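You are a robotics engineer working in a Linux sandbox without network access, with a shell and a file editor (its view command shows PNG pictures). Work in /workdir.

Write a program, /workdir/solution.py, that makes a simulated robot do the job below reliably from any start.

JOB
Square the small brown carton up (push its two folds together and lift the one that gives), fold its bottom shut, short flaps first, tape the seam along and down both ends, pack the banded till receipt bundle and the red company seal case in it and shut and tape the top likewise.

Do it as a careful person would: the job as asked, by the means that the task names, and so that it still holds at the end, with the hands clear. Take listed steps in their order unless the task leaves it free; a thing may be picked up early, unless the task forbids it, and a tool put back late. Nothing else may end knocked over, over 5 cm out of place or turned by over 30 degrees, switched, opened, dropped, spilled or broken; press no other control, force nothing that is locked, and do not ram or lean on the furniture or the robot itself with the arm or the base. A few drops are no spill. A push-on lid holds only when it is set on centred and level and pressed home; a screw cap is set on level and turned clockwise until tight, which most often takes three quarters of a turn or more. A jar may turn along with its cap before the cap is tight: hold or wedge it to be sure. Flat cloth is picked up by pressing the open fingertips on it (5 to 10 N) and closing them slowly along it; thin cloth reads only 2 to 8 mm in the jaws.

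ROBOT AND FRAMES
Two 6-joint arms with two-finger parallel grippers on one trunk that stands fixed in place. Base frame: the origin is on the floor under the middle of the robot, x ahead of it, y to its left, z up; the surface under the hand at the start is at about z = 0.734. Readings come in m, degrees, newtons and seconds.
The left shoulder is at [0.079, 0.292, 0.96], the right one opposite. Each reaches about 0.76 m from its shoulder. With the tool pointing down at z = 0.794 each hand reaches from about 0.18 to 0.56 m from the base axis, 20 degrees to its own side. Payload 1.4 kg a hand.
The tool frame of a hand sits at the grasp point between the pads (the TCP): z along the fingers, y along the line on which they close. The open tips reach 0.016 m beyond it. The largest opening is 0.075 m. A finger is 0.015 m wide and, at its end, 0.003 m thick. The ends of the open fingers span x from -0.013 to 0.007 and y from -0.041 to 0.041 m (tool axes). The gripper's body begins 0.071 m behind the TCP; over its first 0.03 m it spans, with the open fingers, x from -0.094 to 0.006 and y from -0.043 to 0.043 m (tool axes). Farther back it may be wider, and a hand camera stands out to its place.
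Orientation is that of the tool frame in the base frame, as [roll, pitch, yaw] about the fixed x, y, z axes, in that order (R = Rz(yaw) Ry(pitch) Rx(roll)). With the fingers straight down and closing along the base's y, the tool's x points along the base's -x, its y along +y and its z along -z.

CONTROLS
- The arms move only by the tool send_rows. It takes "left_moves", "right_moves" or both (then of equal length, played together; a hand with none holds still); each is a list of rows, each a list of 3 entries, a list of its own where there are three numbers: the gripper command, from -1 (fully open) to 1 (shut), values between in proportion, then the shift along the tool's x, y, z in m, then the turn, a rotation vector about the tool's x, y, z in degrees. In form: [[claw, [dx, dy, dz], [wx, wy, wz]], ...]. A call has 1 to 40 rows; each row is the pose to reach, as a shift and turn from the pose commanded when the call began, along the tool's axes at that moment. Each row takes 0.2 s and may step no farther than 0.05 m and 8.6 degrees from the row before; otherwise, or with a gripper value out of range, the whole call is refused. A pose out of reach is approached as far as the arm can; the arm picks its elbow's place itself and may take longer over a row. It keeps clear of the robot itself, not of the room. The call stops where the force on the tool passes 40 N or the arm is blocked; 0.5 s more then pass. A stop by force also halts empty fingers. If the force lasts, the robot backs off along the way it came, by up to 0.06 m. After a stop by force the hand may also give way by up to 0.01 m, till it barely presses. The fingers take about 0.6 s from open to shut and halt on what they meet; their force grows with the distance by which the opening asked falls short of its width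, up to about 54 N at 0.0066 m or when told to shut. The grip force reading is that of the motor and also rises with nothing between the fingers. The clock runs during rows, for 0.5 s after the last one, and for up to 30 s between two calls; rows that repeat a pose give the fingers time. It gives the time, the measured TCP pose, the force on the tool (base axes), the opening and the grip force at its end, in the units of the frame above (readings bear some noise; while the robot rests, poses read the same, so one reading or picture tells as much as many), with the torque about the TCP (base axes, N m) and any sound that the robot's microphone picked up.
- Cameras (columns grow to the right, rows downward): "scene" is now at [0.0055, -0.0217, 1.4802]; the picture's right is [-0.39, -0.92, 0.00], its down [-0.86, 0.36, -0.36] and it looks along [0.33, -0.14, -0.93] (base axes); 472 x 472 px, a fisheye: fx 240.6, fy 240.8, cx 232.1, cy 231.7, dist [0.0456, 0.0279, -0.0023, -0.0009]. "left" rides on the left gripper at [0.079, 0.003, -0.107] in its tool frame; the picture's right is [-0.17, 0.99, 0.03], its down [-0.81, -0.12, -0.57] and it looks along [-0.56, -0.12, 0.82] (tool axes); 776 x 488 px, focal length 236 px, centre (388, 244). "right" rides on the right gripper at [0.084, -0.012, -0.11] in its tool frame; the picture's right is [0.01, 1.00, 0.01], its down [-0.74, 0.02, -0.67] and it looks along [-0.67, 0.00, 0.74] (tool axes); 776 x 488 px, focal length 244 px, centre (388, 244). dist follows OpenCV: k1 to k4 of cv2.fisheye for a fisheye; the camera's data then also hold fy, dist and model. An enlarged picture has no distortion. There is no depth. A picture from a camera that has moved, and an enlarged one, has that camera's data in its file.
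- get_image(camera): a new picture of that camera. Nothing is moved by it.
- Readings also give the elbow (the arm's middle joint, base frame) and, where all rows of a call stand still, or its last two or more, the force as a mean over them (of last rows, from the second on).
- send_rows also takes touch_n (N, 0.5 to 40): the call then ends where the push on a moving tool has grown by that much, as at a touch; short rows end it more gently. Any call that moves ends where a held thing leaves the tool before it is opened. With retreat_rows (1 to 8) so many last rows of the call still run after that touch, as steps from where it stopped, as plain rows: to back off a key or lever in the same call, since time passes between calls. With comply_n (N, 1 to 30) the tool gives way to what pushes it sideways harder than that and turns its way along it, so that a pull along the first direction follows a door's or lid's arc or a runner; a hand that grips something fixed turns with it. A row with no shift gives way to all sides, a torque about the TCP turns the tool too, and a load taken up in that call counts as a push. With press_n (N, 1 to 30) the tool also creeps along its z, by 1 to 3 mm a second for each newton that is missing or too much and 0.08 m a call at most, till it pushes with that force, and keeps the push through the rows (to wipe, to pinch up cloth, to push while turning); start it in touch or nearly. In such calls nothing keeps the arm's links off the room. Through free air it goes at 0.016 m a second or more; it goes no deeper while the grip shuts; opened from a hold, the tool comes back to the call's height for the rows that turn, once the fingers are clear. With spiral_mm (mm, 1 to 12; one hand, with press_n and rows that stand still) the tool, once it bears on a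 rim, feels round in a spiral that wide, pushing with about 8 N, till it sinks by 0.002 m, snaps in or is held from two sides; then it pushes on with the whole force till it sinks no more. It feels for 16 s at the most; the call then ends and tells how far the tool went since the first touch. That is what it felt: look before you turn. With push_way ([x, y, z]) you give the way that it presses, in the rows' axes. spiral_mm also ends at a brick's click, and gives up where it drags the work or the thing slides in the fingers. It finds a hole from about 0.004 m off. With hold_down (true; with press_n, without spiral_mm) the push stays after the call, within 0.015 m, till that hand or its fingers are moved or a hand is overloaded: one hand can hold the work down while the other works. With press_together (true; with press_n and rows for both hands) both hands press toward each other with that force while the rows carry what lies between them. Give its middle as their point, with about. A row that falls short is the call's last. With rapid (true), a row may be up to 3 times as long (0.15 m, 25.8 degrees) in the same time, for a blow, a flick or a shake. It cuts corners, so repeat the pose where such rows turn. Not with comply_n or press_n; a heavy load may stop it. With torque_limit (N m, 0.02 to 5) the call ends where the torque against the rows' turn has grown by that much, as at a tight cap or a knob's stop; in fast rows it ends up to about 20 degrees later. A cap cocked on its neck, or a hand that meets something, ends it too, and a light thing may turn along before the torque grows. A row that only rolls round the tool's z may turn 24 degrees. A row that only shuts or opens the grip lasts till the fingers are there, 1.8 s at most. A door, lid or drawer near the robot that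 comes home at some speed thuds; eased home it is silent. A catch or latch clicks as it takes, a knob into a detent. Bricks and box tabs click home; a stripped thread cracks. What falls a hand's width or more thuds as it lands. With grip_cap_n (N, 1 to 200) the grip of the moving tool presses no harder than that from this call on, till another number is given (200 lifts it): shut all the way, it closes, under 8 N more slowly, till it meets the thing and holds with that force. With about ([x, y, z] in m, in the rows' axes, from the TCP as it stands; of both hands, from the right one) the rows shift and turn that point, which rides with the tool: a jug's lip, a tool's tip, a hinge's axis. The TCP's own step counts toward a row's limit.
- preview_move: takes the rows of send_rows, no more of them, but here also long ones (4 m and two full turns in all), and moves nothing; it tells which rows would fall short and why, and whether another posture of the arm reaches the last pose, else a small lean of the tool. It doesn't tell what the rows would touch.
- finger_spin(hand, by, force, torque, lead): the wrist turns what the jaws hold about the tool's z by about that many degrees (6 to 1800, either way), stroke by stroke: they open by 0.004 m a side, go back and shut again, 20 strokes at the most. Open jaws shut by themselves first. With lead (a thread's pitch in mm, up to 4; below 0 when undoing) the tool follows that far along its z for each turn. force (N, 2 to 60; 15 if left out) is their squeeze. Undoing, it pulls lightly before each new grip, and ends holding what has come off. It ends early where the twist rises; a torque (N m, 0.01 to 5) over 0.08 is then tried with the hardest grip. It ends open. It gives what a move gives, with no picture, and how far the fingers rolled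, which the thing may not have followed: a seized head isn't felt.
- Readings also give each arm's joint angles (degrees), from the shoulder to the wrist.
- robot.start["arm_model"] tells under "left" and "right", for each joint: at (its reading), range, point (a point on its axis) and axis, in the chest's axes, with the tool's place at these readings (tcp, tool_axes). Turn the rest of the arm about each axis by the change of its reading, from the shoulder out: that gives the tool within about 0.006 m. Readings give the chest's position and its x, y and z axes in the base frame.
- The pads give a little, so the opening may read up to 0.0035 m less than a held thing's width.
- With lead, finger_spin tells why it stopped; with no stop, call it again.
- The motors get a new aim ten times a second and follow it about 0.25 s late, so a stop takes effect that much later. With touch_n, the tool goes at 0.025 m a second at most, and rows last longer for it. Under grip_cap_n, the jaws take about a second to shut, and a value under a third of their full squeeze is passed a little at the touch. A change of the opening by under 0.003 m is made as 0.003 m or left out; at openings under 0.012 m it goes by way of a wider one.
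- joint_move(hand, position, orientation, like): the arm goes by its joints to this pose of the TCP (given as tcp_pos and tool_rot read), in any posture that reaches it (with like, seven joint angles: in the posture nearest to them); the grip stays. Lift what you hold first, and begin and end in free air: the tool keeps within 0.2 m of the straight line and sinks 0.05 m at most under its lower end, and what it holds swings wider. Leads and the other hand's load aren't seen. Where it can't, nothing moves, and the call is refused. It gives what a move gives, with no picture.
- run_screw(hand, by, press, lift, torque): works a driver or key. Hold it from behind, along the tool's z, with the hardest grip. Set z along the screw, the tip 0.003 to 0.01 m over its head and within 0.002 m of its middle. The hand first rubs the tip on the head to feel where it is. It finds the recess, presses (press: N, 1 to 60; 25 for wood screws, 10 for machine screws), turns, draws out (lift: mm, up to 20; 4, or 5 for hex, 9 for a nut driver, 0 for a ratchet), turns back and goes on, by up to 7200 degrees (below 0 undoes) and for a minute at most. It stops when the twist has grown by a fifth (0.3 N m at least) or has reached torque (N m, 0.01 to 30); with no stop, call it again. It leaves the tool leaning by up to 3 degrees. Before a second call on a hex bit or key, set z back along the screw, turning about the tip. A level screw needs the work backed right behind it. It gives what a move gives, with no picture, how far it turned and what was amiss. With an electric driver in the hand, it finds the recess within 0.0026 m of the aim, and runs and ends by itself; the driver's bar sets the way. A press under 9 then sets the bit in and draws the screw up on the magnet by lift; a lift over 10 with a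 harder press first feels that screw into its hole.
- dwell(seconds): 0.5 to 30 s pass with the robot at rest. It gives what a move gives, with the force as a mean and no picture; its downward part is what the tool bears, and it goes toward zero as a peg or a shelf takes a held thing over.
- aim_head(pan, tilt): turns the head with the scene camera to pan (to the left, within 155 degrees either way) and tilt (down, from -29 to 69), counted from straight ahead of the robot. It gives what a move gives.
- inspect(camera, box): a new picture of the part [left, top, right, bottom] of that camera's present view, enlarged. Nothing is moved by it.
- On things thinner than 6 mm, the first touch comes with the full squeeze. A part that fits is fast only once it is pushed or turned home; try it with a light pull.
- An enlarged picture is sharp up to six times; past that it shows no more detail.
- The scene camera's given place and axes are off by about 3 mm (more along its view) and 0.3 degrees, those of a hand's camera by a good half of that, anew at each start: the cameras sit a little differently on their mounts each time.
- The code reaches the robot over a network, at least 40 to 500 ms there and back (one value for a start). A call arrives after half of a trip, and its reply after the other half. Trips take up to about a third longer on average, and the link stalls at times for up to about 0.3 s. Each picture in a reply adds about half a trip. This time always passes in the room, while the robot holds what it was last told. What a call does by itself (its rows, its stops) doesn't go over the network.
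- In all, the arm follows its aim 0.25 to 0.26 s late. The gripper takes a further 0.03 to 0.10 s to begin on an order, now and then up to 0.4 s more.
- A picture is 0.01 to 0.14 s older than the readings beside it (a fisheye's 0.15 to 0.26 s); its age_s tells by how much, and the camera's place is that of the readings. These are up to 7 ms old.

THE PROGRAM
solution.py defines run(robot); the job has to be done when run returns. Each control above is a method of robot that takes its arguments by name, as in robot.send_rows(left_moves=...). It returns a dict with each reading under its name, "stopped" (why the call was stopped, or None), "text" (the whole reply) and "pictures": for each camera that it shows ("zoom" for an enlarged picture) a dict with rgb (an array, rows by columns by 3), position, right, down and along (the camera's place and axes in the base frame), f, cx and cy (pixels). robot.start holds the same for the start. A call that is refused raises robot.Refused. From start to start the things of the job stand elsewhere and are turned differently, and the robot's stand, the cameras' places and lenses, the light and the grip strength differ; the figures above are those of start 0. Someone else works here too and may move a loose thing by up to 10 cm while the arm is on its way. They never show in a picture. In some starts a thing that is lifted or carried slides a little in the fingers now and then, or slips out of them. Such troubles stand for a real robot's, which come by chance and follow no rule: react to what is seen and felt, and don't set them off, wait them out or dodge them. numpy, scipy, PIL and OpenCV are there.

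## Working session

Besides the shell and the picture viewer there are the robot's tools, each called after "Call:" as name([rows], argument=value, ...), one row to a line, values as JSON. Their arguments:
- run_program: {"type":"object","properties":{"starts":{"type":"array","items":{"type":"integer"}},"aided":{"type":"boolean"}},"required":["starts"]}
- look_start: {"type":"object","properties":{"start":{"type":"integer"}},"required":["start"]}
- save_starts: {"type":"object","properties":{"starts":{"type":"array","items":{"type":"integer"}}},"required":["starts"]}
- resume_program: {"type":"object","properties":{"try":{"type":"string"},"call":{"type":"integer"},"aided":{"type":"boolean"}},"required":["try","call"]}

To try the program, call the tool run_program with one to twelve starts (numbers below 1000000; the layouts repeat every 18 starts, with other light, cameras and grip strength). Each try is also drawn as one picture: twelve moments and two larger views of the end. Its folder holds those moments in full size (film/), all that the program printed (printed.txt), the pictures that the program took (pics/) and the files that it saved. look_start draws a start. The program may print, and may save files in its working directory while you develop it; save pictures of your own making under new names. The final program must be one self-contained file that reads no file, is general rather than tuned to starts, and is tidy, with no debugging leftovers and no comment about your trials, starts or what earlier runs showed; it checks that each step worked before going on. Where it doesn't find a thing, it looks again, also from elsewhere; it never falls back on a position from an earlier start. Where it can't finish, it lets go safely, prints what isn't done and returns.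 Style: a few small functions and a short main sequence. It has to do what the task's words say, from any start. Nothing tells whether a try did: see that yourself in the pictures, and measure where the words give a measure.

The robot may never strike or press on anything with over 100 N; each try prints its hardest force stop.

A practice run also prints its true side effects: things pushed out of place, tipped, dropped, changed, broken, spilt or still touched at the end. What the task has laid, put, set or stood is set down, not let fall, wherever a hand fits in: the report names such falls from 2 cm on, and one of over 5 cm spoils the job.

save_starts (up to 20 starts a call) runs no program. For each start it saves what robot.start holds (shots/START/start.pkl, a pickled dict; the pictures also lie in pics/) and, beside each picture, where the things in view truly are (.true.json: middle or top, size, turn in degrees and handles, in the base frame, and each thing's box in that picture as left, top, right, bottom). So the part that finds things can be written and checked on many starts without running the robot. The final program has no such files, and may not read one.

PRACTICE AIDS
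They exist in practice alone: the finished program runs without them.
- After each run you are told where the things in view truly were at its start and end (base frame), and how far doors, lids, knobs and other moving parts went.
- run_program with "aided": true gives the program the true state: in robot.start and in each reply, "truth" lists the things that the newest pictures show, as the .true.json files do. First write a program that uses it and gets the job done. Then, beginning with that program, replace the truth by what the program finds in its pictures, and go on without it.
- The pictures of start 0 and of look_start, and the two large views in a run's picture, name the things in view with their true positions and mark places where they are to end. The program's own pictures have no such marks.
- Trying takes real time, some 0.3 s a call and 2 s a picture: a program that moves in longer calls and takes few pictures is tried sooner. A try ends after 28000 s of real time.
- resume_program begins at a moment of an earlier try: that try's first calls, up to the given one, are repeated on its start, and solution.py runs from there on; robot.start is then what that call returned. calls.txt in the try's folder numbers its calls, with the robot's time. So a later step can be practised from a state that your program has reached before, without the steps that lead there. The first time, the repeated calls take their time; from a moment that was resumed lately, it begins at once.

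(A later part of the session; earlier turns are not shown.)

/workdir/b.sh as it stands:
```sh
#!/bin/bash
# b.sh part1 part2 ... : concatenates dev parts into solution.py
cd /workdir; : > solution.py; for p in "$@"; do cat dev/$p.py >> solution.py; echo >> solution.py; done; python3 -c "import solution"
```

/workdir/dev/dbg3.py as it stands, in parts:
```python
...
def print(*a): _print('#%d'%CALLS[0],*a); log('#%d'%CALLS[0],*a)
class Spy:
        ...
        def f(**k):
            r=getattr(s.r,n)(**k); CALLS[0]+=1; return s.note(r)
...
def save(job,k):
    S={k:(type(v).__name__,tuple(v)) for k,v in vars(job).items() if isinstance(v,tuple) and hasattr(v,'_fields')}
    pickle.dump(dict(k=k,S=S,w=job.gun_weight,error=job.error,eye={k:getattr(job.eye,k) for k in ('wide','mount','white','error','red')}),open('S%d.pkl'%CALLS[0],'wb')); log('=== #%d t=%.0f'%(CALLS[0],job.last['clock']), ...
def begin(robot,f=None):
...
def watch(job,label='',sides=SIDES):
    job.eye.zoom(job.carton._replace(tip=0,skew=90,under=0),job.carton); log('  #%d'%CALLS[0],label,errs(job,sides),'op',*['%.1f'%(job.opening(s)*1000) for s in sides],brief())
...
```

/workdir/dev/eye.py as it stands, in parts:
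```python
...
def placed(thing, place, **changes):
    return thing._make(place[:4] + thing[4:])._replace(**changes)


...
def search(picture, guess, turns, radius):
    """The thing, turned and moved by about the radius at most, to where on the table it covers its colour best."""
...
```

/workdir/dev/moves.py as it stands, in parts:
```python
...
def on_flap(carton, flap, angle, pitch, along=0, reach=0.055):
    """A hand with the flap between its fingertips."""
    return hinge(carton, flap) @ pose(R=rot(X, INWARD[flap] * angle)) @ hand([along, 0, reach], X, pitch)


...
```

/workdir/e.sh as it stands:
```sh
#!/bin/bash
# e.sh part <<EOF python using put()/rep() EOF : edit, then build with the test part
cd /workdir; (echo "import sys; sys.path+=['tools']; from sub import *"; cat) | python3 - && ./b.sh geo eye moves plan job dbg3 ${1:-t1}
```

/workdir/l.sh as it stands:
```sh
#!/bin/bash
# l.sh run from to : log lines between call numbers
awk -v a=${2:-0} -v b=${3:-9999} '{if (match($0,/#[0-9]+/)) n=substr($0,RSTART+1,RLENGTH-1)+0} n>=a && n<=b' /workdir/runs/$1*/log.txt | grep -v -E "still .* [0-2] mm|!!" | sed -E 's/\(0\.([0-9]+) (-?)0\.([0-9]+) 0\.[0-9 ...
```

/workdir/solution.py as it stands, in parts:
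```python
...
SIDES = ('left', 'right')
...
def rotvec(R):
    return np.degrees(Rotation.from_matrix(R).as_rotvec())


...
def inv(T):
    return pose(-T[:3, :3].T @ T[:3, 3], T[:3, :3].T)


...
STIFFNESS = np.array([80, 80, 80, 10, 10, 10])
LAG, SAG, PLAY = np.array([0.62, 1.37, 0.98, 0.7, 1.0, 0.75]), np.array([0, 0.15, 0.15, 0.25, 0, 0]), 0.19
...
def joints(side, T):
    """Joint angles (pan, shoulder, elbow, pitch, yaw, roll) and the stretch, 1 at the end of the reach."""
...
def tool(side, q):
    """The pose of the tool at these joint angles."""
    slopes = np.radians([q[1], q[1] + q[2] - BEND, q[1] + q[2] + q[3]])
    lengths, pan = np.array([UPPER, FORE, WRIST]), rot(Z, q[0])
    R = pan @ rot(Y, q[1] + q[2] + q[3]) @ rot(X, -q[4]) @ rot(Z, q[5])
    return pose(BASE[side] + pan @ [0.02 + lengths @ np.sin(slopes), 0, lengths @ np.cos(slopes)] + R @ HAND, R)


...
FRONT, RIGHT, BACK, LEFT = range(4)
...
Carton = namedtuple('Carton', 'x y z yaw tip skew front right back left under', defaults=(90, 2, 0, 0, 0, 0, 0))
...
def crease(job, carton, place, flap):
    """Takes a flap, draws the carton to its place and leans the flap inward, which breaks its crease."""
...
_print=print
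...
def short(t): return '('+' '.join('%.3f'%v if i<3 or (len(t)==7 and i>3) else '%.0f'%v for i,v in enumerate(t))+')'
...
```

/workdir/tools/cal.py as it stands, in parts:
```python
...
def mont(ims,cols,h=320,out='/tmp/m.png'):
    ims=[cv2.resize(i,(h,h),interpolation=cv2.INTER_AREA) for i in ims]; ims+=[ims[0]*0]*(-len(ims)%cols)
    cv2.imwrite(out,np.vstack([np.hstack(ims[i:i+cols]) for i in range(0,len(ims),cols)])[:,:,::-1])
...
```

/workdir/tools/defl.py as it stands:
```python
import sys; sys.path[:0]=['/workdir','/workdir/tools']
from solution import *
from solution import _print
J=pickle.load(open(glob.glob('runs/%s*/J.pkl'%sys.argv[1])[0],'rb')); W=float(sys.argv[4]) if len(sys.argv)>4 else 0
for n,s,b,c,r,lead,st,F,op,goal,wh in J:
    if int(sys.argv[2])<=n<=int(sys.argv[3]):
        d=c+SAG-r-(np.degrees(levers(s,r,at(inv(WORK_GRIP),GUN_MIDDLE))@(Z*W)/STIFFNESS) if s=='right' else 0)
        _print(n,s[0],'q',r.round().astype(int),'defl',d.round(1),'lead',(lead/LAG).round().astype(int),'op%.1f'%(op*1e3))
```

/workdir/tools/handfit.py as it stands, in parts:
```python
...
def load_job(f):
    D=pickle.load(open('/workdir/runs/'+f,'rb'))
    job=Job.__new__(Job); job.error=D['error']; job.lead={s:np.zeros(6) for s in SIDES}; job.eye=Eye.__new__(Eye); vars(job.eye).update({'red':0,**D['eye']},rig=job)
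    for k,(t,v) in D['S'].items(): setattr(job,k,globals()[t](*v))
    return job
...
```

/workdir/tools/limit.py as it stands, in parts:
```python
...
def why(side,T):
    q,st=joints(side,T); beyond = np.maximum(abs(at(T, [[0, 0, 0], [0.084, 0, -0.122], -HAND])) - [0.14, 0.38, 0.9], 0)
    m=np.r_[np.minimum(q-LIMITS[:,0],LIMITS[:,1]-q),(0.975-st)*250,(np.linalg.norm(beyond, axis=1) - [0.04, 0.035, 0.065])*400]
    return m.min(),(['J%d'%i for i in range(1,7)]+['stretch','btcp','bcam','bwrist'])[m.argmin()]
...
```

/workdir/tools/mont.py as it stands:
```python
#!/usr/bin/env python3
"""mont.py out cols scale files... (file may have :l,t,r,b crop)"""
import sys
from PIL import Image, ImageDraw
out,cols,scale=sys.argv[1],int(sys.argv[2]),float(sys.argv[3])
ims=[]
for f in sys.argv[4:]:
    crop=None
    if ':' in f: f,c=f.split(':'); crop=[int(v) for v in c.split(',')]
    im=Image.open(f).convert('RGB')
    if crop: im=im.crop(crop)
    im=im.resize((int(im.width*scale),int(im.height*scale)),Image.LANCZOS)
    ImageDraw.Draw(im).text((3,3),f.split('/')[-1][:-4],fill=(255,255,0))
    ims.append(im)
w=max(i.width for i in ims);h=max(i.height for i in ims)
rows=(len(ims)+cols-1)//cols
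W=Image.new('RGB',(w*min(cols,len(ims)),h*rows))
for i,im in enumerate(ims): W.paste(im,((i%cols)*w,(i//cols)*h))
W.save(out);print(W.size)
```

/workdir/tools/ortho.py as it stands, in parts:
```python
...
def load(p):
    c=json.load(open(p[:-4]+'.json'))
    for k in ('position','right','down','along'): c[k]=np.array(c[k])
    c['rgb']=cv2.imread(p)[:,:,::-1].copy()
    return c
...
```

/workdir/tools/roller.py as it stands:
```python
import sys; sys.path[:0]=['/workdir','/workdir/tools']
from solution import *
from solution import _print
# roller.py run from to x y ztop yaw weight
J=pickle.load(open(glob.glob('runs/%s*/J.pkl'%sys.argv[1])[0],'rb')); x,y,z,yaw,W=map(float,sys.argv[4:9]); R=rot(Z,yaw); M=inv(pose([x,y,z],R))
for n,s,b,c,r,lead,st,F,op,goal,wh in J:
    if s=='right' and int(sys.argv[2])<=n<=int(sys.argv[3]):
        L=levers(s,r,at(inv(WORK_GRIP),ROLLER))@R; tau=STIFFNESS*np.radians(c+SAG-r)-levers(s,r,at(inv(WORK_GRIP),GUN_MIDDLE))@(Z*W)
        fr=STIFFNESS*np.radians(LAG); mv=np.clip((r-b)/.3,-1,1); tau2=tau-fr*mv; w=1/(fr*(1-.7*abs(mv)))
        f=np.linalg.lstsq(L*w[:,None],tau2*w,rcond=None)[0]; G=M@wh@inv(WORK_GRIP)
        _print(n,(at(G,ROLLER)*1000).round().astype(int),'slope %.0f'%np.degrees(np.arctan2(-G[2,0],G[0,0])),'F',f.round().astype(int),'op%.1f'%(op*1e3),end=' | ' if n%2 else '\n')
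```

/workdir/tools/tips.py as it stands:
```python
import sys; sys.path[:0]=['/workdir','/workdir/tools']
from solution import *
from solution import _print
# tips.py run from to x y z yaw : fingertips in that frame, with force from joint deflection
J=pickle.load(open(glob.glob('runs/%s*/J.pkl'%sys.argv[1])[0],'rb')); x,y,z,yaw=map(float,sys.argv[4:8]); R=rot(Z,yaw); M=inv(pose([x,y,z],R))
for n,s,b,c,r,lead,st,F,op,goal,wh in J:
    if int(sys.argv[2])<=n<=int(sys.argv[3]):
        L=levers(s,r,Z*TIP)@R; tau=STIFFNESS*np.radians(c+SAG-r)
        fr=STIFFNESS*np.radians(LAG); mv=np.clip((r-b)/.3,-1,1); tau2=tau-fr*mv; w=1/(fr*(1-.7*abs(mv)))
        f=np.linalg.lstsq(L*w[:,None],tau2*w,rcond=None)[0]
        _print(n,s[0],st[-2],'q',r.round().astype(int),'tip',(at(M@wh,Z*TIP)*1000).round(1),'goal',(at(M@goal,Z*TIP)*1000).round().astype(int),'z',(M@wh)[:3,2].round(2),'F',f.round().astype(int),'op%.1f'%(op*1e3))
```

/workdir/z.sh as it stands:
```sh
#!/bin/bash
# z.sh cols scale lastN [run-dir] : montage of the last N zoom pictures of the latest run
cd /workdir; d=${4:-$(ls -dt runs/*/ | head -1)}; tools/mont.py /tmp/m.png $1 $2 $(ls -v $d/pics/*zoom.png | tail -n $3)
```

Call:
resume_program(try="087_start6", call=236, aided=true)

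```text
start 6: the program ran to its end; ended at 581 s after 2 calls; force stops 0; side effects: returns back bottom is still touched; returns gun is still touched; picture: runs/088_start6/film.png
truly, at the start (base frame, m): small brown carton middle [0.521, -0.214, 0.738], turned -116.0 degrees; banded till receipt bundle middle [0.489, 0.04, 0.76], turned 49.0 degrees; small brown carton inside top [0.48, -0.195, 0.815], turned -116.0 degrees; red company seal case middle [0.599, 0.024, 0.754], turned -120.0 degrees; small brown carton back bottom flap middle [0.376, -0.311, 0.747], turned to 0.0 degrees (shut 90.0, open 0.0); small brown carton right bottom flap middle [0.366, -0.34, 0.741], turned to -0.0 degrees (shut 90.0, open 0.0); small brown carton front bottom flap middle [0.441, -0.176, 0.738], turned to 0.0 degrees (shut 90.0, open 0.0); small brown carton back wall middle [0.456, -0.349, 0.747], turned to 178.0 degrees (shut 90.0, open 0.0); small brown carton left bottom flap middle [0.457, -0.15, 0.744], turned to 0.0 degrees (shut 90.0, open 0.0); small brown carton left wall middle [0.534, -0.187, 0.744], turned to 2.0 degrees (shut 90.0, open 0.0); small brown carton back top flap middle [0.536, -0.388, 0.747], turned to 0.0 degrees (shut 90.0, open 0.0); small brown carton front top flap middle [0.601, -0.253, 0.738], turned to 0.0 degrees (shut 90.0, open 0.0); small brown carton left top flap middle [0.61, -0.224, 0.744], turned to 0.0 degrees (shut 90.0, open 0.0)
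truly, at the end (base frame, m): small brown carton middle [0.381, -0.228, 0.863], turned -50.0 degrees; banded till receipt bundle middle [0.51, 0.078, 0.76], turned 38.0 degrees; small brown carton inside top [0.439, -0.179, 0.907], turned -50.0 degrees; red company seal case middle [0.615, 0.042, 0.754], turned -131.0 degrees; small brown carton back bottom flap middle [0.473, -0.159, 0.913], turned to 90.3 degrees (shut 90.0, open 0.0); small brown carton left bottom flap middle [0.396, -0.13, 0.909], turned to 90.0 degrees (shut 90.0, open 0.0); red tape gun middle [0.306, -0.028, 1.033], turned -50.0 degrees; small brown carton back wall middle [0.502, -0.134, 0.863], turned to 92.5 degrees (shut 90.0, open 0.0); small brown carton left wall middle [0.373, -0.1, 0.863], turned to 87.5 degrees (shut 90.0, open 0.0); small brown carton front bottom flap middle [0.41, -0.204, 0.913], turned to 90.3 degrees (shut 90.0, open 0.0); small brown carton right bottom flap middle [0.487, -0.233, 0.909], turned to 90.0 degrees (shut 90.0, open 0.0); small brown carton back top flap middle [0.501, -0.135, 0.774], turned to 2.2 degrees (shut 90.0, open 0.0); small brown carton left top flap middle [0.373, -0.1, 0.778], turned to 1.3 degrees (shut 90.0, open 0.0); small brown carton right wall middle [0.51, -0.263, 0.863], turned to 87.5 degrees (shut 90.0, open 0.0); small brown carton front top flap middle [0.38, -0.229, 0.774], turned to -1.3 degrees (shut 90.0, open 0.0); outgoing goods tray middle [0.566, 0.097, 0.742], turned -102.0 degrees
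truly, parts that move: small brown carton back bottom flap turns from 90 (shut) to 0 (open) degrees: 0 at the start, -13 to 90.3 on the way, 90.3 at the end; small brown carton right bottom flap turns from 90 (shut) to 0 (open) degrees: -0 at the start, -0.1 to 163 on the way, 90 at the end; small brown carton front bottom flap turns from 90 (shut) to 0 (open) degrees: 0 at the start, -5.1 to 90.3 on the way, 90.3 at the end; small brown carton back wall turns from 90 (shut) to 0 (open) degrees: 178 at the start, 50.5 to 178 on the way, 92.5 at the end; small brown carton left bottom flap turns from 90 (shut) to 0 (open) degrees: 0 at the start, -0.5 to 163.7 on the way, 90 at the end; small brown carton left wall turns from 90 (shut) to 0 (open) degrees: 2 at the start, 2 to 129.5 on the way, 87.5 at the end; small brown carton back top flap turns from 90 (shut) to 0 (open) degrees: 0 at the start, -0.4 to 2.2 on the way, 2.2 at the end; small brown carton front top flap turns from 90 (shut) to 0 (open) degrees: 0 at the start, -1.3 to 3.7 on the way, -1.3 at the end
[('red tape gun', [0.306, -0.028, 1.033], [[0.253, 0.039, 1.074]], -50.0, 94), ('small brown carton back wall', [0.502, -0.134, 0.863], None, None, None), ('small brown carton left wall', [0.373, -0.1, 0.863], None, None, None)]
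```

```bash
cd /workdir && d=$(ls -dt runs/*/ | head -1); tools/mont.py /tmp/m.png 2 1 $(ls -v $d/pics/*left.png | tail -1) $(ls -v $d/pics/*zoom.png | tail -1)
```

```text
(1552, 488)
```

View /tmp/m.png

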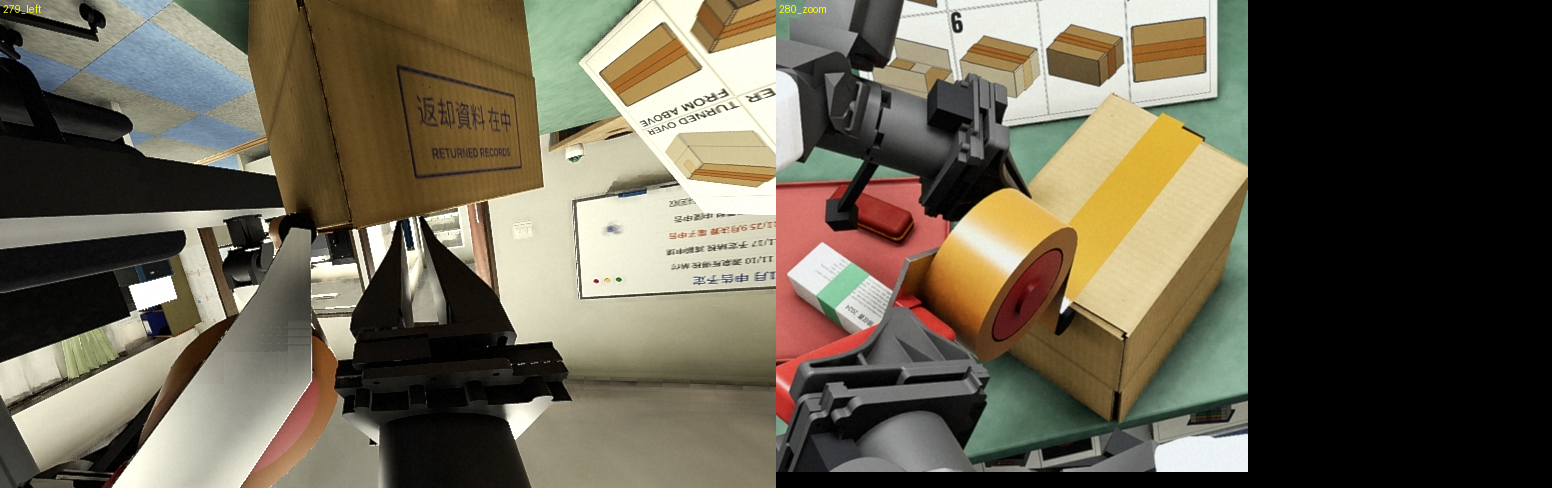

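```bash
cd /workdir && cat > dev/t2.py <<'E'
def run(robot):
    robot.inspect(camera='left',box=[255,185,355,265])
    robot.inspect(camera='scene',box=[225,205,265,245])
E
./e.sh t2 </dev/null
```

```text
(no output)
```

Call:
resume_program(try="087_start6", call=236)

```text
start 6: the program ran to its end; ended at 581 s after 2 calls; force stops 0; side effects: returns back bottom is still touched; returns gun is still touched; picture: runs/089_start6/film.png
truly, at the start (base frame, m): small brown carton middle [0.521, -0.214, 0.738], turned -116.0 degrees; banded till receipt bundle middle [0.489, 0.04, 0.76], turned 49.0 degrees; small brown carton inside top [0.48, -0.195, 0.815], turned -116.0 degrees; red company seal case middle [0.599, 0.024, 0.754], turned -120.0 degrees; small brown carton back bottom flap middle [0.376, -0.311, 0.747], turned to 0.0 degrees (shut 90.0, open 0.0); small brown carton right bottom flap middle [0.366, -0.34, 0.741], turned to -0.0 degrees (shut 90.0, open 0.0); small brown carton front bottom flap middle [0.441, -0.176, 0.738], turned to 0.0 degrees (shut 90.0, open 0.0); small brown carton back wall middle [0.456, -0.349, 0.747], turned to 178.0 degrees (shut 90.0, open 0.0); small brown carton left bottom flap middle [0.457, -0.15, 0.744], turned to 0.0 degrees (shut 90.0, open 0.0); small brown carton left wall middle [0.534, -0.187, 0.744], turned to 2.0 degrees (shut 90.0, open 0.0); small brown carton back top flap middle [0.536, -0.388, 0.747], turned to 0.0 degrees (shut 90.0, open 0.0); small brown carton front top flap middle [0.601, -0.253, 0.738], turned to 0.0 degrees (shut 90.0, open 0.0); small brown carton left top flap middle [0.61, -0.224, 0.744], turned to 0.0 degrees (shut 90.0, open 0.0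)
truly, at the end (base frame, m): small brown carton middle [0.381, -0.228, 0.863], turned -50.0 degrees; banded till receipt bundle middle [0.51, 0.078, 0.76], turned 38.0 degrees; small brown carton inside top [0.439, -0.179, 0.907], turned -50.0 degrees; red company seal case middle [0.615, 0.042, 0.754], turned -131.0 degrees; small brown carton back bottom flap middle [0.473, -0.159, 0.913], turned to 90.3 degrees (shut 90.0, open 0.0); small brown carton left bottom flap middle [0.396, -0.13, 0.909], turned to 90.0 degrees (shut 90.0, open 0.0); red tape gun middle [0.306, -0.028, 1.033], turned -50.0 degrees; small brown carton back wall middle [0.502, -0.134, 0.863], turned to 92.5 degrees (shut 90.0, open 0.0); small brown carton left wall middle [0.373, -0.1, 0.863], turned to 87.5 degrees (shut 90.0, open 0.0); small brown carton front bottom flap middle [0.41, -0.204, 0.913], turned to 90.3 degrees (shut 90.0, open 0.0); small brown carton back top flap middle [0.501, -0.135, 0.774], turned to 2.2 degrees (shut 90.0, open 0.0); small brown carton left top flap middle [0.373, -0.1, 0.778], turned to 1.3 degrees (shut 90.0, open 0.0); small brown carton front top flap middle [0.38, -0.229, 0.774], turned to -1.3 degrees (shut 90.0, open 0.0); outgoing goods tray middle [0.566, 0.097, 0.742], turned -102.0 degrees; carton leaflet middle [0.806, -0.193, 0.869], turned -94.0 degrees
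truly, parts that move: small brown carton back bottom flap turns from 90 (shut) to 0 (open) degrees: 0 at the start, 0 to 90.3 on the way, 90.3 at the end; small brown carton right bottom flap turns from 90 (shut) to 0 (open) degrees: -0 at the start, -0 to -0 on the way, -0 at the end; small brown carton front bottom flap turns from 90 (shut) to 0 (open) degrees: 0 at the start, 0 to 90.3 on the way, 90.3 at the end; small brown carton back wall turns from 90 (shut) to 0 (open) degrees: 178 at the start, 92.5 to 178 on the way, 92.5 at the end; small brown carton left bottom flap turns from 90 (shut) to 0 (open) degrees: 0 at the start, 0 to 90 on the way, 90 at the end; small brown carton left wall turns from 90 (shut) to 0 (open) degrees: 2 at the start, 2 to 87.5 on the way, 87.5 at the end; small brown carton back top flap turns from 90 (shut) to 0 (open) degrees: 0 at the start, 0 to 2.2 on the way, 2.2 at the end; small brown carton front top flap turns from 90 (shut) to 0 (open) degrees: 0 at the start, -1.3 to 0 on the way, -1.3 at the end
```

```bash
cd /workdir && ./z.sh 2 1.3 2; python3 -c "
from PIL import Image; import numpy as np
a=np.array(Image.open('/tmp/m.png')); Image.fromarray((255*(a/255)**.55).astype(np.uint8)).save('/tmp/m.png')"
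```

```text
(2016, 634)
```

View /tmp/m.png

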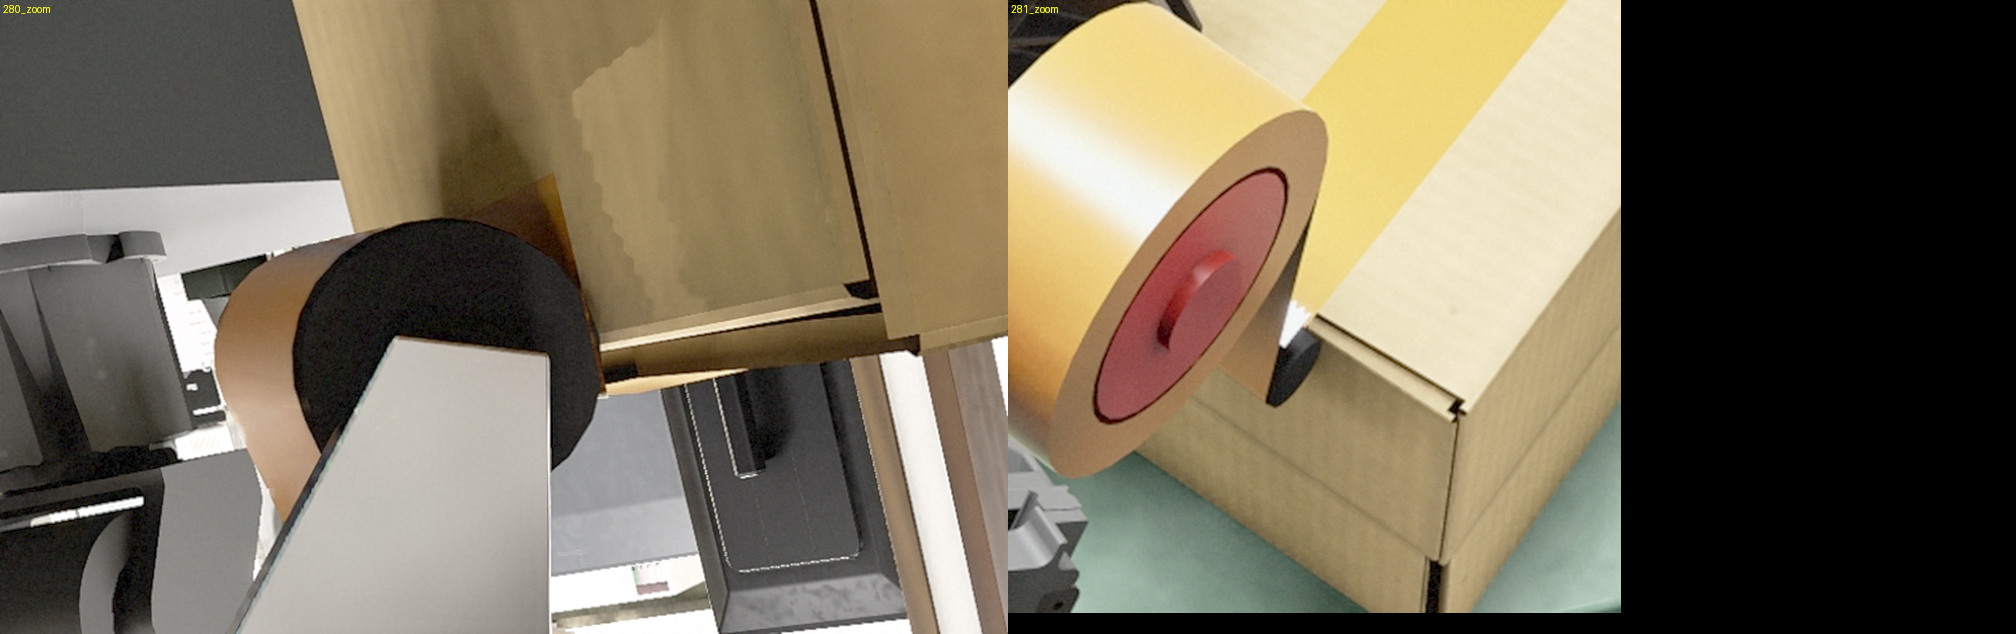

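```bash
cd /workdir; ./l.sh 084_start3 195 240 | grep -E "hand|grip|lane" | cut -c1-175; grep -E "hand" runs/084_start3/log.txt | head -2 | sed 's/.*RW//'; python3 tools/roller.py 084_start3 209 226 .45 -.125 .9015 -47 5; echo; grep -n -B1 "heard" runs/087_start3/log.txt | head -0; python3 - <<'E'
import json,glob
for r in ('087_start3',):
    print(glob.glob(f'/workdir/runs/{r}/*'))
E
```

```text
 #208 hand 0.84 (445 -138 -55 0 89 44 81 48 82 0) [4. 4. 0.] l e[ 0 1 -2] F[ 9 -7 3] BBF=48 FBF=44 LBF=89 RBF=88 RW=88 [ 0.44 -0.135 0.849] y-54.0
 #210 hand 0.61 (440 -137 -54 0 87 44 84 42 86 0) [1. 0. 0.] l e[ 57 -59 81] F[ 0 0 17] BBF=90 FBF=90 LBF=90 RBF=90 RW=88 [ 0.441 -0.135 0.849] y-54.0
 lane [0.64 0.63 0.64 0.63 0.67 0.68 0.72 0.73 0.73 0.74 0.78 0.78 0.79 0.81 0.79 0.8 0.85 0.88 0.84 0.87 0.86 0.86 0.91]
 lane [0.57 0.56 0.52]
=88 [ 0.44  -0.135  0.849] y-54.0 t90
=88 [ 0.441 -0.135  0.849] y-54.0 t90
211 [157 -29  43] slope 74 F [ 0  0 -2] op21.8 | 212 [128 -25 -49] slope 91 F [ 0 -1  0] op21.8
213 [121 -25 -11] slope 92 F [-5  0  0] op21.8 | 214 [110 -23  28] slope 89 F [ 1  3 -5] op21.8
215 [ 61 -29   9] slope 88 F [ 0  1 -6] op21.8 | 218 [-51 -12   8] slope 52 F [ 0  0 -6] op21.8
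219 [-93  -8   8] slope 41 F [ 0  0 -5] op21.8 | 220 [-117    1   -6] slope 33 F [ 4  2 -4] op21.8
221 [-114   -2   -9] slope 33 F [5 1 0] op21.8 | 222 [-118    0  -23] slope 32 F [ 2  2 -1] op21.8
223 [-116    3  -46] slope 41 F [ 5 -1 -4] op21.8 | 224 [-119   10  -44] slope 61 F [ 3  0 -2] op21.8
225 [-136    7  -48] slope 61 F [ 0  0 -1] op21.8 | 226 [157 -29  37] slope 74 F [-1 -1  0] op21.8

['/workdir/runs/087_start3/log.txt', '/workdir/runs/087_start3/film', '/workdir/runs/087_start3/J.pkl', '/workdir/runs/087_start3/calls.txt', '/workdir/runs/087_start3/solution.py', '/workdir/runs/087_start3/L.pkl', '/workdir/runs/087_start3/S110.pkl', '/workdir/runs/087_start3/S121.pkl', '/workdir/runs/087_start3/P.pkl', '/workdir/runs/087_start3/D.pkl', '/workdir/runs/087_start3/S204.pkl', '/workdir/runs/087_start3/S99.pkl', '/workdir/runs/087_start3/printed.txt', '/workdir/runs/087_start3/pics', '/workdir/runs/087_start3/S168.pkl', '/workdir/runs/087_start3/film.png', '/workdir/runs/087_start3/S82.pkl']
```

```bash
cd /workdir && python3 tools/tips.py 087_start5 153 159 .424 -.133 .862 -45 | sed 's/ fold//; s/ op.*//; s/  */ /g'; echo; python3 tools/tips.py 087_start17 368 372 .417 -.177 .786 -56 | grep " l " | sed 's/ fold//; s/ op.*//; s/  */ /g'; echo;  python3 tools/tips.py 087_start17 300 305 .407 -.181 .733 -52 | grep " l " | sed 's/  */ /g'; python3 tools/tips.py 087_start17 334 339 .399 -.164 .733 -49 | grep " l " | sed 's/  */ /g'; grep -h "tips" runs/08[47]*/log.txt | grep "14.\] lead" | sed 's/  */ /g'
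```

```text
153 l q [-51 16 99 28 5 -88] tip [-72.7 -27.6 88.4] goal [-67 -25 86] z [ 0.6 0.02 -0.8 ] F [ 2 0 -2]
153 r q [ -1 39 64 77 45 -27] tip [ 70.6 -16.7 89.5] goal [ 53 -18 89] z [-0.45 0.52 -0.73] F [-3 0 -1]
154 l q [-51 22 92 34 5 -88] tip [-64. -28.1 77.6] goal [-62 -25 63] z [ 0.54 0.02 -0.84] F [ 4 0 -5]
154 r q [ 2 39 65 76 40 -26] tip [ 59.2 -14.7 75.7] goal [ 43 -18 70] z [-0.43 0.45 -0.78] F [-3 1 -3]
155 l q [-51 27 86 38 6 -88] tip [-56.3 -27.2 61.6] goal [-67 -25 36] z [ 0.48 0.04 -0.88] F [ 3 -1 -6]
155 r q [ 5 39 65 76 33 -25] tip [ 52. -16.1 58.9] goal [ 44 -18 49] z [-0.39 0.36 -0.85] F [-2 0 -3]
156 l q [-51 32 82 42 7 -88] tip [-55.9 -25.4 36.1] goal [-83 -24 14] z [ 0.41 0.06 -0.91] F [-2 0 -3]
156 r q [ 8 47 56 83 27 -26] tip [ 50.9 -14.3 41.1] goal [ 56 -14 31] z [-0.37 0.22 -0.9 ] F [ 1 0 -3]
157 l q [-51 35 76 50 6 -88] tip [-68.4 -25.6 31.2] goal [-101 -25 9] z [ 0.32 0.06 -0.95] F [-3 1 -3]
157 r q [ 10 48 54 84 21 -25] tip [ 55.1 -15.2 33.1] goal [ 74 -15 22] z [-0.31 0.15 -0.94] F [ 3 -1 -2]
158 l q [-51 38 72 58 6 -88] tip [-83.3 -24.5 21. ] goal [-120 -24 3] z [ 0.21 0.07 -0.98] F [-4 0 -3]
158 r q [ 10 48 56 79 15 -24] tip [ 71.7 -17. 20.6] goal [ 98 -17 14] z [-0.21 0.13 -0.97] F [ 4 0 -2]
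159 l q [-51 41 66 64 7 -88] tip [-88.2 -24.4 23.4] goal [-133 -23 4] z [ 0.15 0.08 -0.98] F [-5 0 -4]
159 r q [ 11 46 60 74 11 -24] tip [ 84.6 -18.4 16.3] goal [116 -19 17] z [-0.11 0.12 -0.99] F [ 5 -1 -1]

368 l q [-52 39 85 28 6 -85] tip [-54.1 -22.2 58.8] goal [-85 -24 27] z [ 0.47 0.11 -0.88] F [-2 0 -4]
369 l q [-52 44 78 36 7 -85] tip [-59.8 -23. 39.9] goal [-101 -25 7] z [ 0.37 0.11 -0.92] F [-2 0 -5]
370 l q [-52 47 74 42 7 -85] tip [-65.8 -23.3 31.2] goal [-114 -25 -1] z [ 0.31 0.1 -0.95] F [-4 0 -4]
371 l q [-52 49 68 48 7 -86] tip [-67.1 -23.4 30.3] goal [-133 -25 -7] z [ 0.25 0.1 -0.96] F [-6 0 -5]
372 l q [-52 52 61 55 7 -85] tip [-70.3 -22.6 31. ] goal [-157 -25 -9] z [ 0.19 0.1 -0.98] F [-8 0 -6]

300 l pack q [-6 17 78 76 1 -4] tip [-349.5 266.5 258.1] goal [-350 271 261] z [ 0.13 0.11 -0.99] F [ 0 -1 3] op54.2
301 l swing q [-49 33 65 56 -9 -84] tip [-68.6 -24.2 248.6] goal [-59 -23 261] z [ 0.45 -0.17 -0.88] F [0 1 2] op54.2
303 l pack q [-50 65 52 46 -9 -86] tip [-16.7 -31.1 44.7] goal [-10 -30 47] z [ 0.31 -0.18 -0.93] F [1 0 0] op54.2
304 l pack q [-50 64 52 45 -9 -86] tip [-16.7 -30.2 44.9] goal [-10 -30 47] z [ 0.31 -0.18 -0.93] F [0 0 2] op66.1
305 l pack q [-48 33 64 55 -10 -85] tip [-60.7 -20.7 258.3] goal [-59 -23 261] z [ 0.48 -0.17 -0.86] F [ 2 -1 -1] op66.1
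334 l pack q [-5 20 78 77 1 -4] tip [-322.9 283.3 237.9] goal [-326 285 237] z [ 0.09 0.05 -0.99] F [ 1 -2 0] op32.2
335 l swing q [-49 40 54 68 -8 -88] tip [-56.6 -28.9 237.5] goal [-55 -24 238] z [ 0.32 -0.18 -0.93] F [1 1 0] op32.2
337 l pack q [-50 59 60 42 -8 -89] tip [ -7.8 -33.8 58.8] goal [ -4 -31 62] z [ 0.32 -0.18 -0.93] F [-1 1 3] op32.2
338 l pack q [-50 59 60 42 -8 -89] tip [ -7.8 -33.1 59. ] goal [ -4 -31 62] z [ 0.32 -0.18 -0.93] F [ 1 -1 -2] op36.2
339 l pack q [-48 39 56 65 -9 -88] tip [-53.1 -22.2 233.1] goal [-55 -24 238] z [ 0.34 -0.18 -0.92] F [ 0 -1 -3] op36.0
 tips [-101. -23. 14.] [ 92. -24. 17.] aim [-99. -23. 14.] lead [ 0. -2. -1.] [-2. 0. 1.]
 tips [-104. -22. 15.] [ 92. -23. 13.] aim [-98. -23. 14.] lead [-1. -1. -1.] [-0. 0. 0.]
 tips [-98. -21. 15.] [100. -23. 14.] aim [-95. -22. 14.] lead [-1. -0. -1.] [0. 1. 0.]
 tips [-100. -21. 14.] [ 91. -24. 17.] aim [-99. -23. 14.] lead [-0. -2. -1.] [-1. 0. 0.]
 tips [-93. -21. 13.] [ 76. -26. 33.] aim [-95. -22. 14.] lead [ 2. -1. -1.] [-6. -6. -1.]
 tips [-88. -21. 17.] [ 77. -22. 32.] aim [-95. -22. 14.] lead [-2. -2. -1.] [-5. -6. -1.]
 tips [-90. -22. 17.] [ 75. -22. 32.] aim [-95. -22. 14.] lead [-2. -1. -2.] [-6. -5. -1.]
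 tips [-102. -23. 13.] [ 95. -22. 14.] aim [-98. -23. 14.] lead [-0. -1. -1.] [0. 0. 0.]
 tips [-101. -21. 13.] [ 98. -21. 16.] aim [-95. -22. 14.] lead [ 1. -0. -1.] [-1. 0. -0.]
 tips [-97. -21. 16.] [ 90. -24. 13.] aim [-99. -23. 14.] lead [ 0. -1. -1.] [-1. 0. 0.]
 tips [-99. -21. 12.] [ 95. -18. 15.] aim [-95. -22. 14.] lead [ 1. -0. -1.] [ 0. -1. 0.]
 tips [-97. -22. 14.] [ 98. -23. 14.] aim [-98. -23. 14.] lead [ 1. -1. -2.] [0. 1. 1.]
 tips [-78. -22. 32.] [101. -21. 15.] aim [-95. -22. 14.] lead [ 6. 0. -1.] [1. 1. 0.]
 tips [-99. -20. 15.] [ 93. -25. 16.] aim [-99. -24. 14.] lead [-0. -2. -1.] [-1. 1. 0.]
 tips [-92. -24. 22.] [ 92. -23. 14.] aim [-98. -23. 14.] lead [-0. -1. -1.] [-0. 0. 0.]
 tips [-105. -23. 14.] [ 92. -21. 16.] aim [-98. -23. 14.] lead [-0. -0. -1.] [-0. 0. 0.]
```

```bash
cd /workdir && cat > tools/picno.py <<'E'
import sys,glob,re
# picno.py run n1 n2 .. : files of the pictures taken at (or just before) these calls
d=glob.glob('/workdir/runs/%s*'%sys.argv[1])[0]; calls=[int(l.split()[0]) for l in open(d+'/calls.txt') if re.search('inspect|get_image',l)]
P=sorted(glob.glob(d+'/pics/*.png'),key=lambda f:int(f.split('/')[-1].split('_')[0])); P=P[len(P)-len(calls):]
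print(*[P[max(i for i,c in enumerate(calls) if c<=int(n))] for n in sys.argv[2:]])
E
cat > p.sh <<'E'
#!/bin/bash
# p.sh cols scale run calls.. : montage of the pictures at these calls
cd /workdir; c=$1; s=$2; shift 2; tools/mont.py /tmp/m.png $c $s $(python3 tools/picno.py "$@")
E
chmod +x p.sh; ./p.sh 3 1 087_start17 302 307 336 341 376 385
```

```text
(1416, 944)
```

View /tmp/m.png

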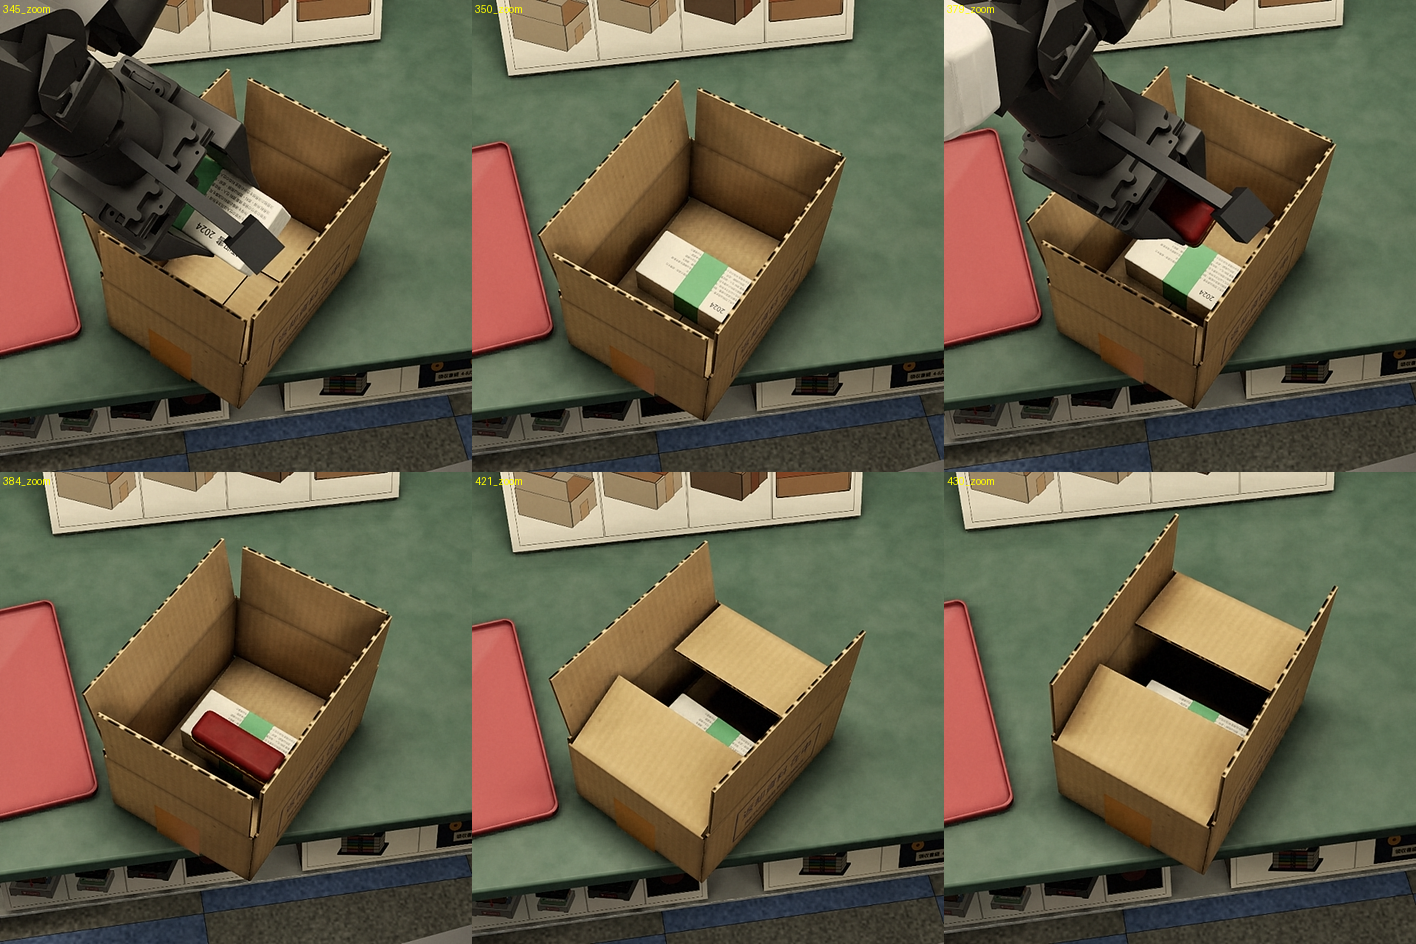

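```bash
cd /workdir && cat > /tmp/s2.py <<'E'
import sys; sys.path[:0]=['/workdir','/workdir/tools']
from limit import *
from handfit import load_job
from solution import _print
def jac(side,q):
    T=tool(side,q); return np.array([np.r_[(tool(side,q+d*.1)[:3,3]-T[:3,3])/np.radians(.1),rotvec(tool(side,q+d*.1)[:3,:3]@T[:3,:3].T)/.1] for d in np.eye(6)])
def ghost(side,T):
    A=np.linalg.inv(jac(side,joints(side,T)[0]))[:3]*(STIFFNESS*np.radians(LAG)); return max(np.linalg.norm(A@s) for s in product((-1,1),repeat=6))
class P(Rehearsal):
    def move(s,left=None,right=None,**k):
        for side,w in zip(SIDES,(left,right)):
            if w is not None:
                for T in np.reshape(w,(-1,4,4)): _print(joints(side,T)[0].round(),'%.3f'%joints(side,T)[1],'%d %s'%why(side,T),'ghost %.0f'%ghost(side,T))
if __name__=='__main__':
    job=load_job('087_start3/S121.pkl'); _print(short(job.standing))
    crease(P(-99),Carton(.444,-.123,.722,-45,0,85,0,-18,-7,20),job.standing,RIGHT)
    for r in sorted(glob.glob('runs/087*/J.pkl')):
        J=pickle.load(open(r,'rb')); B=sorted(((np.linalg.norm(j[7]),j[0],j[1][0],j[6][-2],j[4][2]) for j in J),reverse=True)[:4]; _print(r[9:16],*['%.0f #%d %s %s J3=%.0f;'%b for b in B])
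E
python3 /tmp/s2.py; cp /tmp/s2.py tools/ghost.py
```

```text
(0.445 -0.130 0.721 -47 0 90 0 0 0 0 0)
[ -7.  24.  76.  49.  44. -25.] 0.858 29 stretch ghost 19
[ -5.  21.  95.  30.  43. -23.] 0.758 45 J5 ghost 16
[ -6.  20.  97.  29.  42. -22.] 0.747 45 J5 ghost 15
[  9.   2. 121.   7.  13. -30.] 0.597 54 J3 ghost 13
[ 18.  -1. 130.  -6.  -2. -36.] 0.528 44 J3 ghost 13
[ 26.   1. 139. -23. -17. -45.] 0.457 35 J3 ghost 13
[ 19.  -1. 132.  -8.  -5. -37.] 0.514 43 J3 ghost 13
[ 12.   1. 124.   3.   8. -31.] 0.574 51 J3 ghost 13
[ 15.  -4. 116.  15.   5. -30.] 0.626 58 J3 ghost 13
[  2.   7.  96.  33.  27. -25.] 0.751 55 J4 ghost 15
start11 20 #403 l tape J3=94; 19 #219 l tape J3=85; 18 #393 l hold_shut J3=88; 17 #98 r square J3=101;
start17 30 #426 l fold J3=57; 29 #446 l fold J3=60; 26 #425 l fold J3=56; 26 #406 l fold J3=58;
start2/ 19 #107 l square J3=79; 18 #106 l square J3=79; 17 #104 r square J3=104; 14 #105 l square J3=79;
start3/ 20 #352 l hold_shut J3=84; 19 #396 l hold_shut J3=83; 19 #308 l hold_shut J3=84; 19 #264 l hold_shut J3=84;
start5/ 25 #189 l fold J3=63; 25 #189 r fold J3=123; 24 #190 l fold J3=64; 24 #190 r fold J3=121;
start6/ 19 #230 l tape J3=72; 19 #318 l tape J3=72; 19 #264 l hold_shut J3=80; 18 #308 l hold_shut J3=94;
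```

```bash
cd /workdir && cat > dev/t2.py <<'E'
def run(robot):
    job=begin(robot,'087_start3/S121.pkl'); CALLS[0]=135; job.jaws['right']=0
    c=job.carton=Carton(.444,-.123,.721,-45,0,85,0,-18,-7,20); there=placed(c,job.standing)
    watch(job)
    for a in (-18,15,30,38,46):
        with suppress(Trouble): job.move(right=on_flap(there,RIGHT,a,50,-.02,.055),speed=.08,spin=20)
        watch(job,a,['right'])
E
./e.sh t2 </dev/null
```

```text
(no output)
```

Call:
resume_program(try="087_start3", call=135, aided=true)

```text
start 3: the program ran to its end; ended at 337 s after 16 calls; force stops 1, the hardest at 44 N; side effects: returns right bottom is still touched; returns front bottom is still touched; picture: runs/090_start3/film.png
truly, at the start (base frame, m): small brown carton middle [0.455, -0.065, 0.724], turned -75.0 degrees; banded till receipt bundle middle [0.528, 0.183, 0.747], turned 130.0 degrees; small brown carton inside top [0.412, -0.076, 0.801], turned -75.0 degrees; red company seal case middle [0.619, 0.2, 0.74], turned -54.0 degrees; small brown carton front bottom flap middle [0.37, -0.088, 0.724], turned to 0.0 degrees (shut 90.0, open 0.0); small brown carton left bottom flap middle [0.366, -0.058, 0.731], turned to 0.0 degrees (shut 90.0, open 0.0); small brown carton back bottom flap middle [0.409, -0.232, 0.733], turned to 0.0 degrees (shut 90.0, open 0.0); small brown carton left wall middle [0.448, -0.035, 0.731], turned to 2.0 degrees (shut 90.0, open 0.0); small brown carton back wall middle [0.494, -0.209, 0.733], turned to 178.0 degrees (shut 90.0, open 0.0); small brown carton left top flap middle [0.53, -0.013, 0.731], turned to 0.0 degrees (shut 90.0, open 0.0); small brown carton front top flap middle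 [0.541, -0.041, 0.724], turned to 0.0 degrees (shut 90.0, open 0.0); small brown carton back top flap middle [0.58, -0.186, 0.733], turned to 0.0 degrees (shut 90.0, open 0.0); carton leaflet middle [0.778, -0.192, 0.855], turned -92.0 degrees; outgoing goods tray middle [0.541, 0.24, 0.728], turned -66.0 degrees
truly, at the end (base frame, m): small brown carton middle [0.375, -0.119, 0.853], turned -35.0 degrees; banded till receipt bundle middle [0.528, 0.183, 0.747], turned 131.0 degrees; small brown carton inside top [0.408, -0.056, 0.906], turned -35.0 degrees; red company seal case middle [0.619, 0.2, 0.74], turned -54.0 degrees; small brown carton right bottom flap middle [0.487, -0.115, 0.96], turned to 22.8 degrees (shut 90.0, open 0.0); small brown carton front bottom flap middle [0.357, -0.121, 0.94], turned to -0.6 degrees (shut 90.0, open 0.0); small brown carton right wall middle [0.514, -0.124, 0.882], turned to 79.9 degrees (shut 90.0, open 0.0); small brown carton back bottom flap middle [0.464, -0.006, 0.964], turned to -7.0 degrees (shut 90.0, open 0.0); small brown carton back wall middle [0.479, -0.008, 0.877], turned to 100.1 degrees (shut 90.0, open 0.0); small brown carton left bottom flap middle [0.332, -0.013, 0.931], turned to 17.6 degrees (shut 90.0, open 0.0); small brown carton right top flap middle [0.531, -0.122, 0.799], turned to 1.1 degrees (shut 90.0, open 0.0); small brown carton left wall middle [0.341, -0.003, 0.848], turned to 79.9 degrees (shut 90.0, open 0.0); small brown carton front top flap middle [0.382, -0.133, 0.768], turned to -29.8 degrees (shut 90.0, open 0.0); small brown carton back top flap middle [0.497, -0.007, 0.79], turned to 0.8 degrees (shut 90.0, open 0.0); small brown carton left top flap middle [0.366, -0.01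, 0.768], turned to 17.5 degrees (shut 90.0, open 0.0); carton leaflet middle [0.778, -0.192, 0.855], turned -92.0 degrees
truly, parts that move: small brown carton front bottom flap turns from 90 (shut) to 0 (open) degrees: 0 at the start, -0.6 to 0.4 on the way, -0.6 at the end; small brown carton left bottom flap turns from 90 (shut) to 0 (open) degrees: 0 at the start, 0 to 20 on the way, 17.6 at the end; small brown carton back bottom flap turns from 90 (shut) to 0 (open) degrees: 0 at the start, -12.4 to 0 on the way, -7 at the end; small brown carton left wall turns from 90 (shut) to 0 (open) degrees: 2 at the start, 2 to 130.7 on the way, 79.9 at the end; small brown carton back wall turns from 90 (shut) to 0 (open) degrees: 178 at the start, 49.3 to 178 on the way, 100.1 at the end; small brown carton left top flap turns from 90 (shut) to 0 (open) degrees: 0 at the start, -1.4 to 17.8 on the way, 17.5 at the end; small brown carton front top flap turns from 90 (shut) to 0 (open) degrees: 0 at the start, -30.1 to 3.5 on the way, -29.8 at the end; small brown carton back top flap turns from 90 (shut) to 0 (open) degrees: 0 at the start, 0 to 1.4 on the way, 0.8 at the end
#145   !! ['stops so far: 1, the hardest at 44 N', 'stopped in row 3 (right hand): the force on the tool passed its limit at 44 N (the readings are from after the stop); the commanded pose is now the measured one'] ['<module>:75', 'run:1495', 'move:242']
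```

```bash
cd /workdir && ./l.sh 090; ./z.sh 3 .9 6
```

```text
 #136 l e[0 0 0] F[ 0 -1 -1] r e[0 0 0] F[0 0 0] op 39.6 2.6 BBF=-7 LBF=18 RBF=-7 RW=84 [ 0.441 -0.119 0.865] y-44.0
 #138 -18 r e[ 2 -4 -4] F[ 9 -1 0] op 2.6 BBF=-7 LBF=18 RBF=-6 RW=84 [ 0.441 -0.127 0.866] y-45.0
 #140 15 r e[-4 4 1] F[7 1 1] op 2.6 BBF=-7 LBF=18 RBF=12 RW=83 [ 0.436 -0.121 0.85 ] y-44.0
 #142 30 r e[-3 12 11] F[4 1 9] op 2.6 BBF=-7 LBF=18 RBF=23 RW=80 [ 0.434 -0.115 0.857] y-40.0 t88
 #144 38 r e[-3 27 25] F[-2 -4 22] op 2.9 BBF=-7 FTF=-19 LBF=18 RBF=22 RW=80 [ 0.436 -0.093 0.864] y-39.0 t84
 #148 46 r e[-1 1 0] F[-1 -1 2] op 2.6 BBF=-7 FTF=-30 LBF=18 LTF=18 RBF=23 RW=80 [ 0.427 -0.064 0.865] y-35.0 t83
(1272, 848)
```

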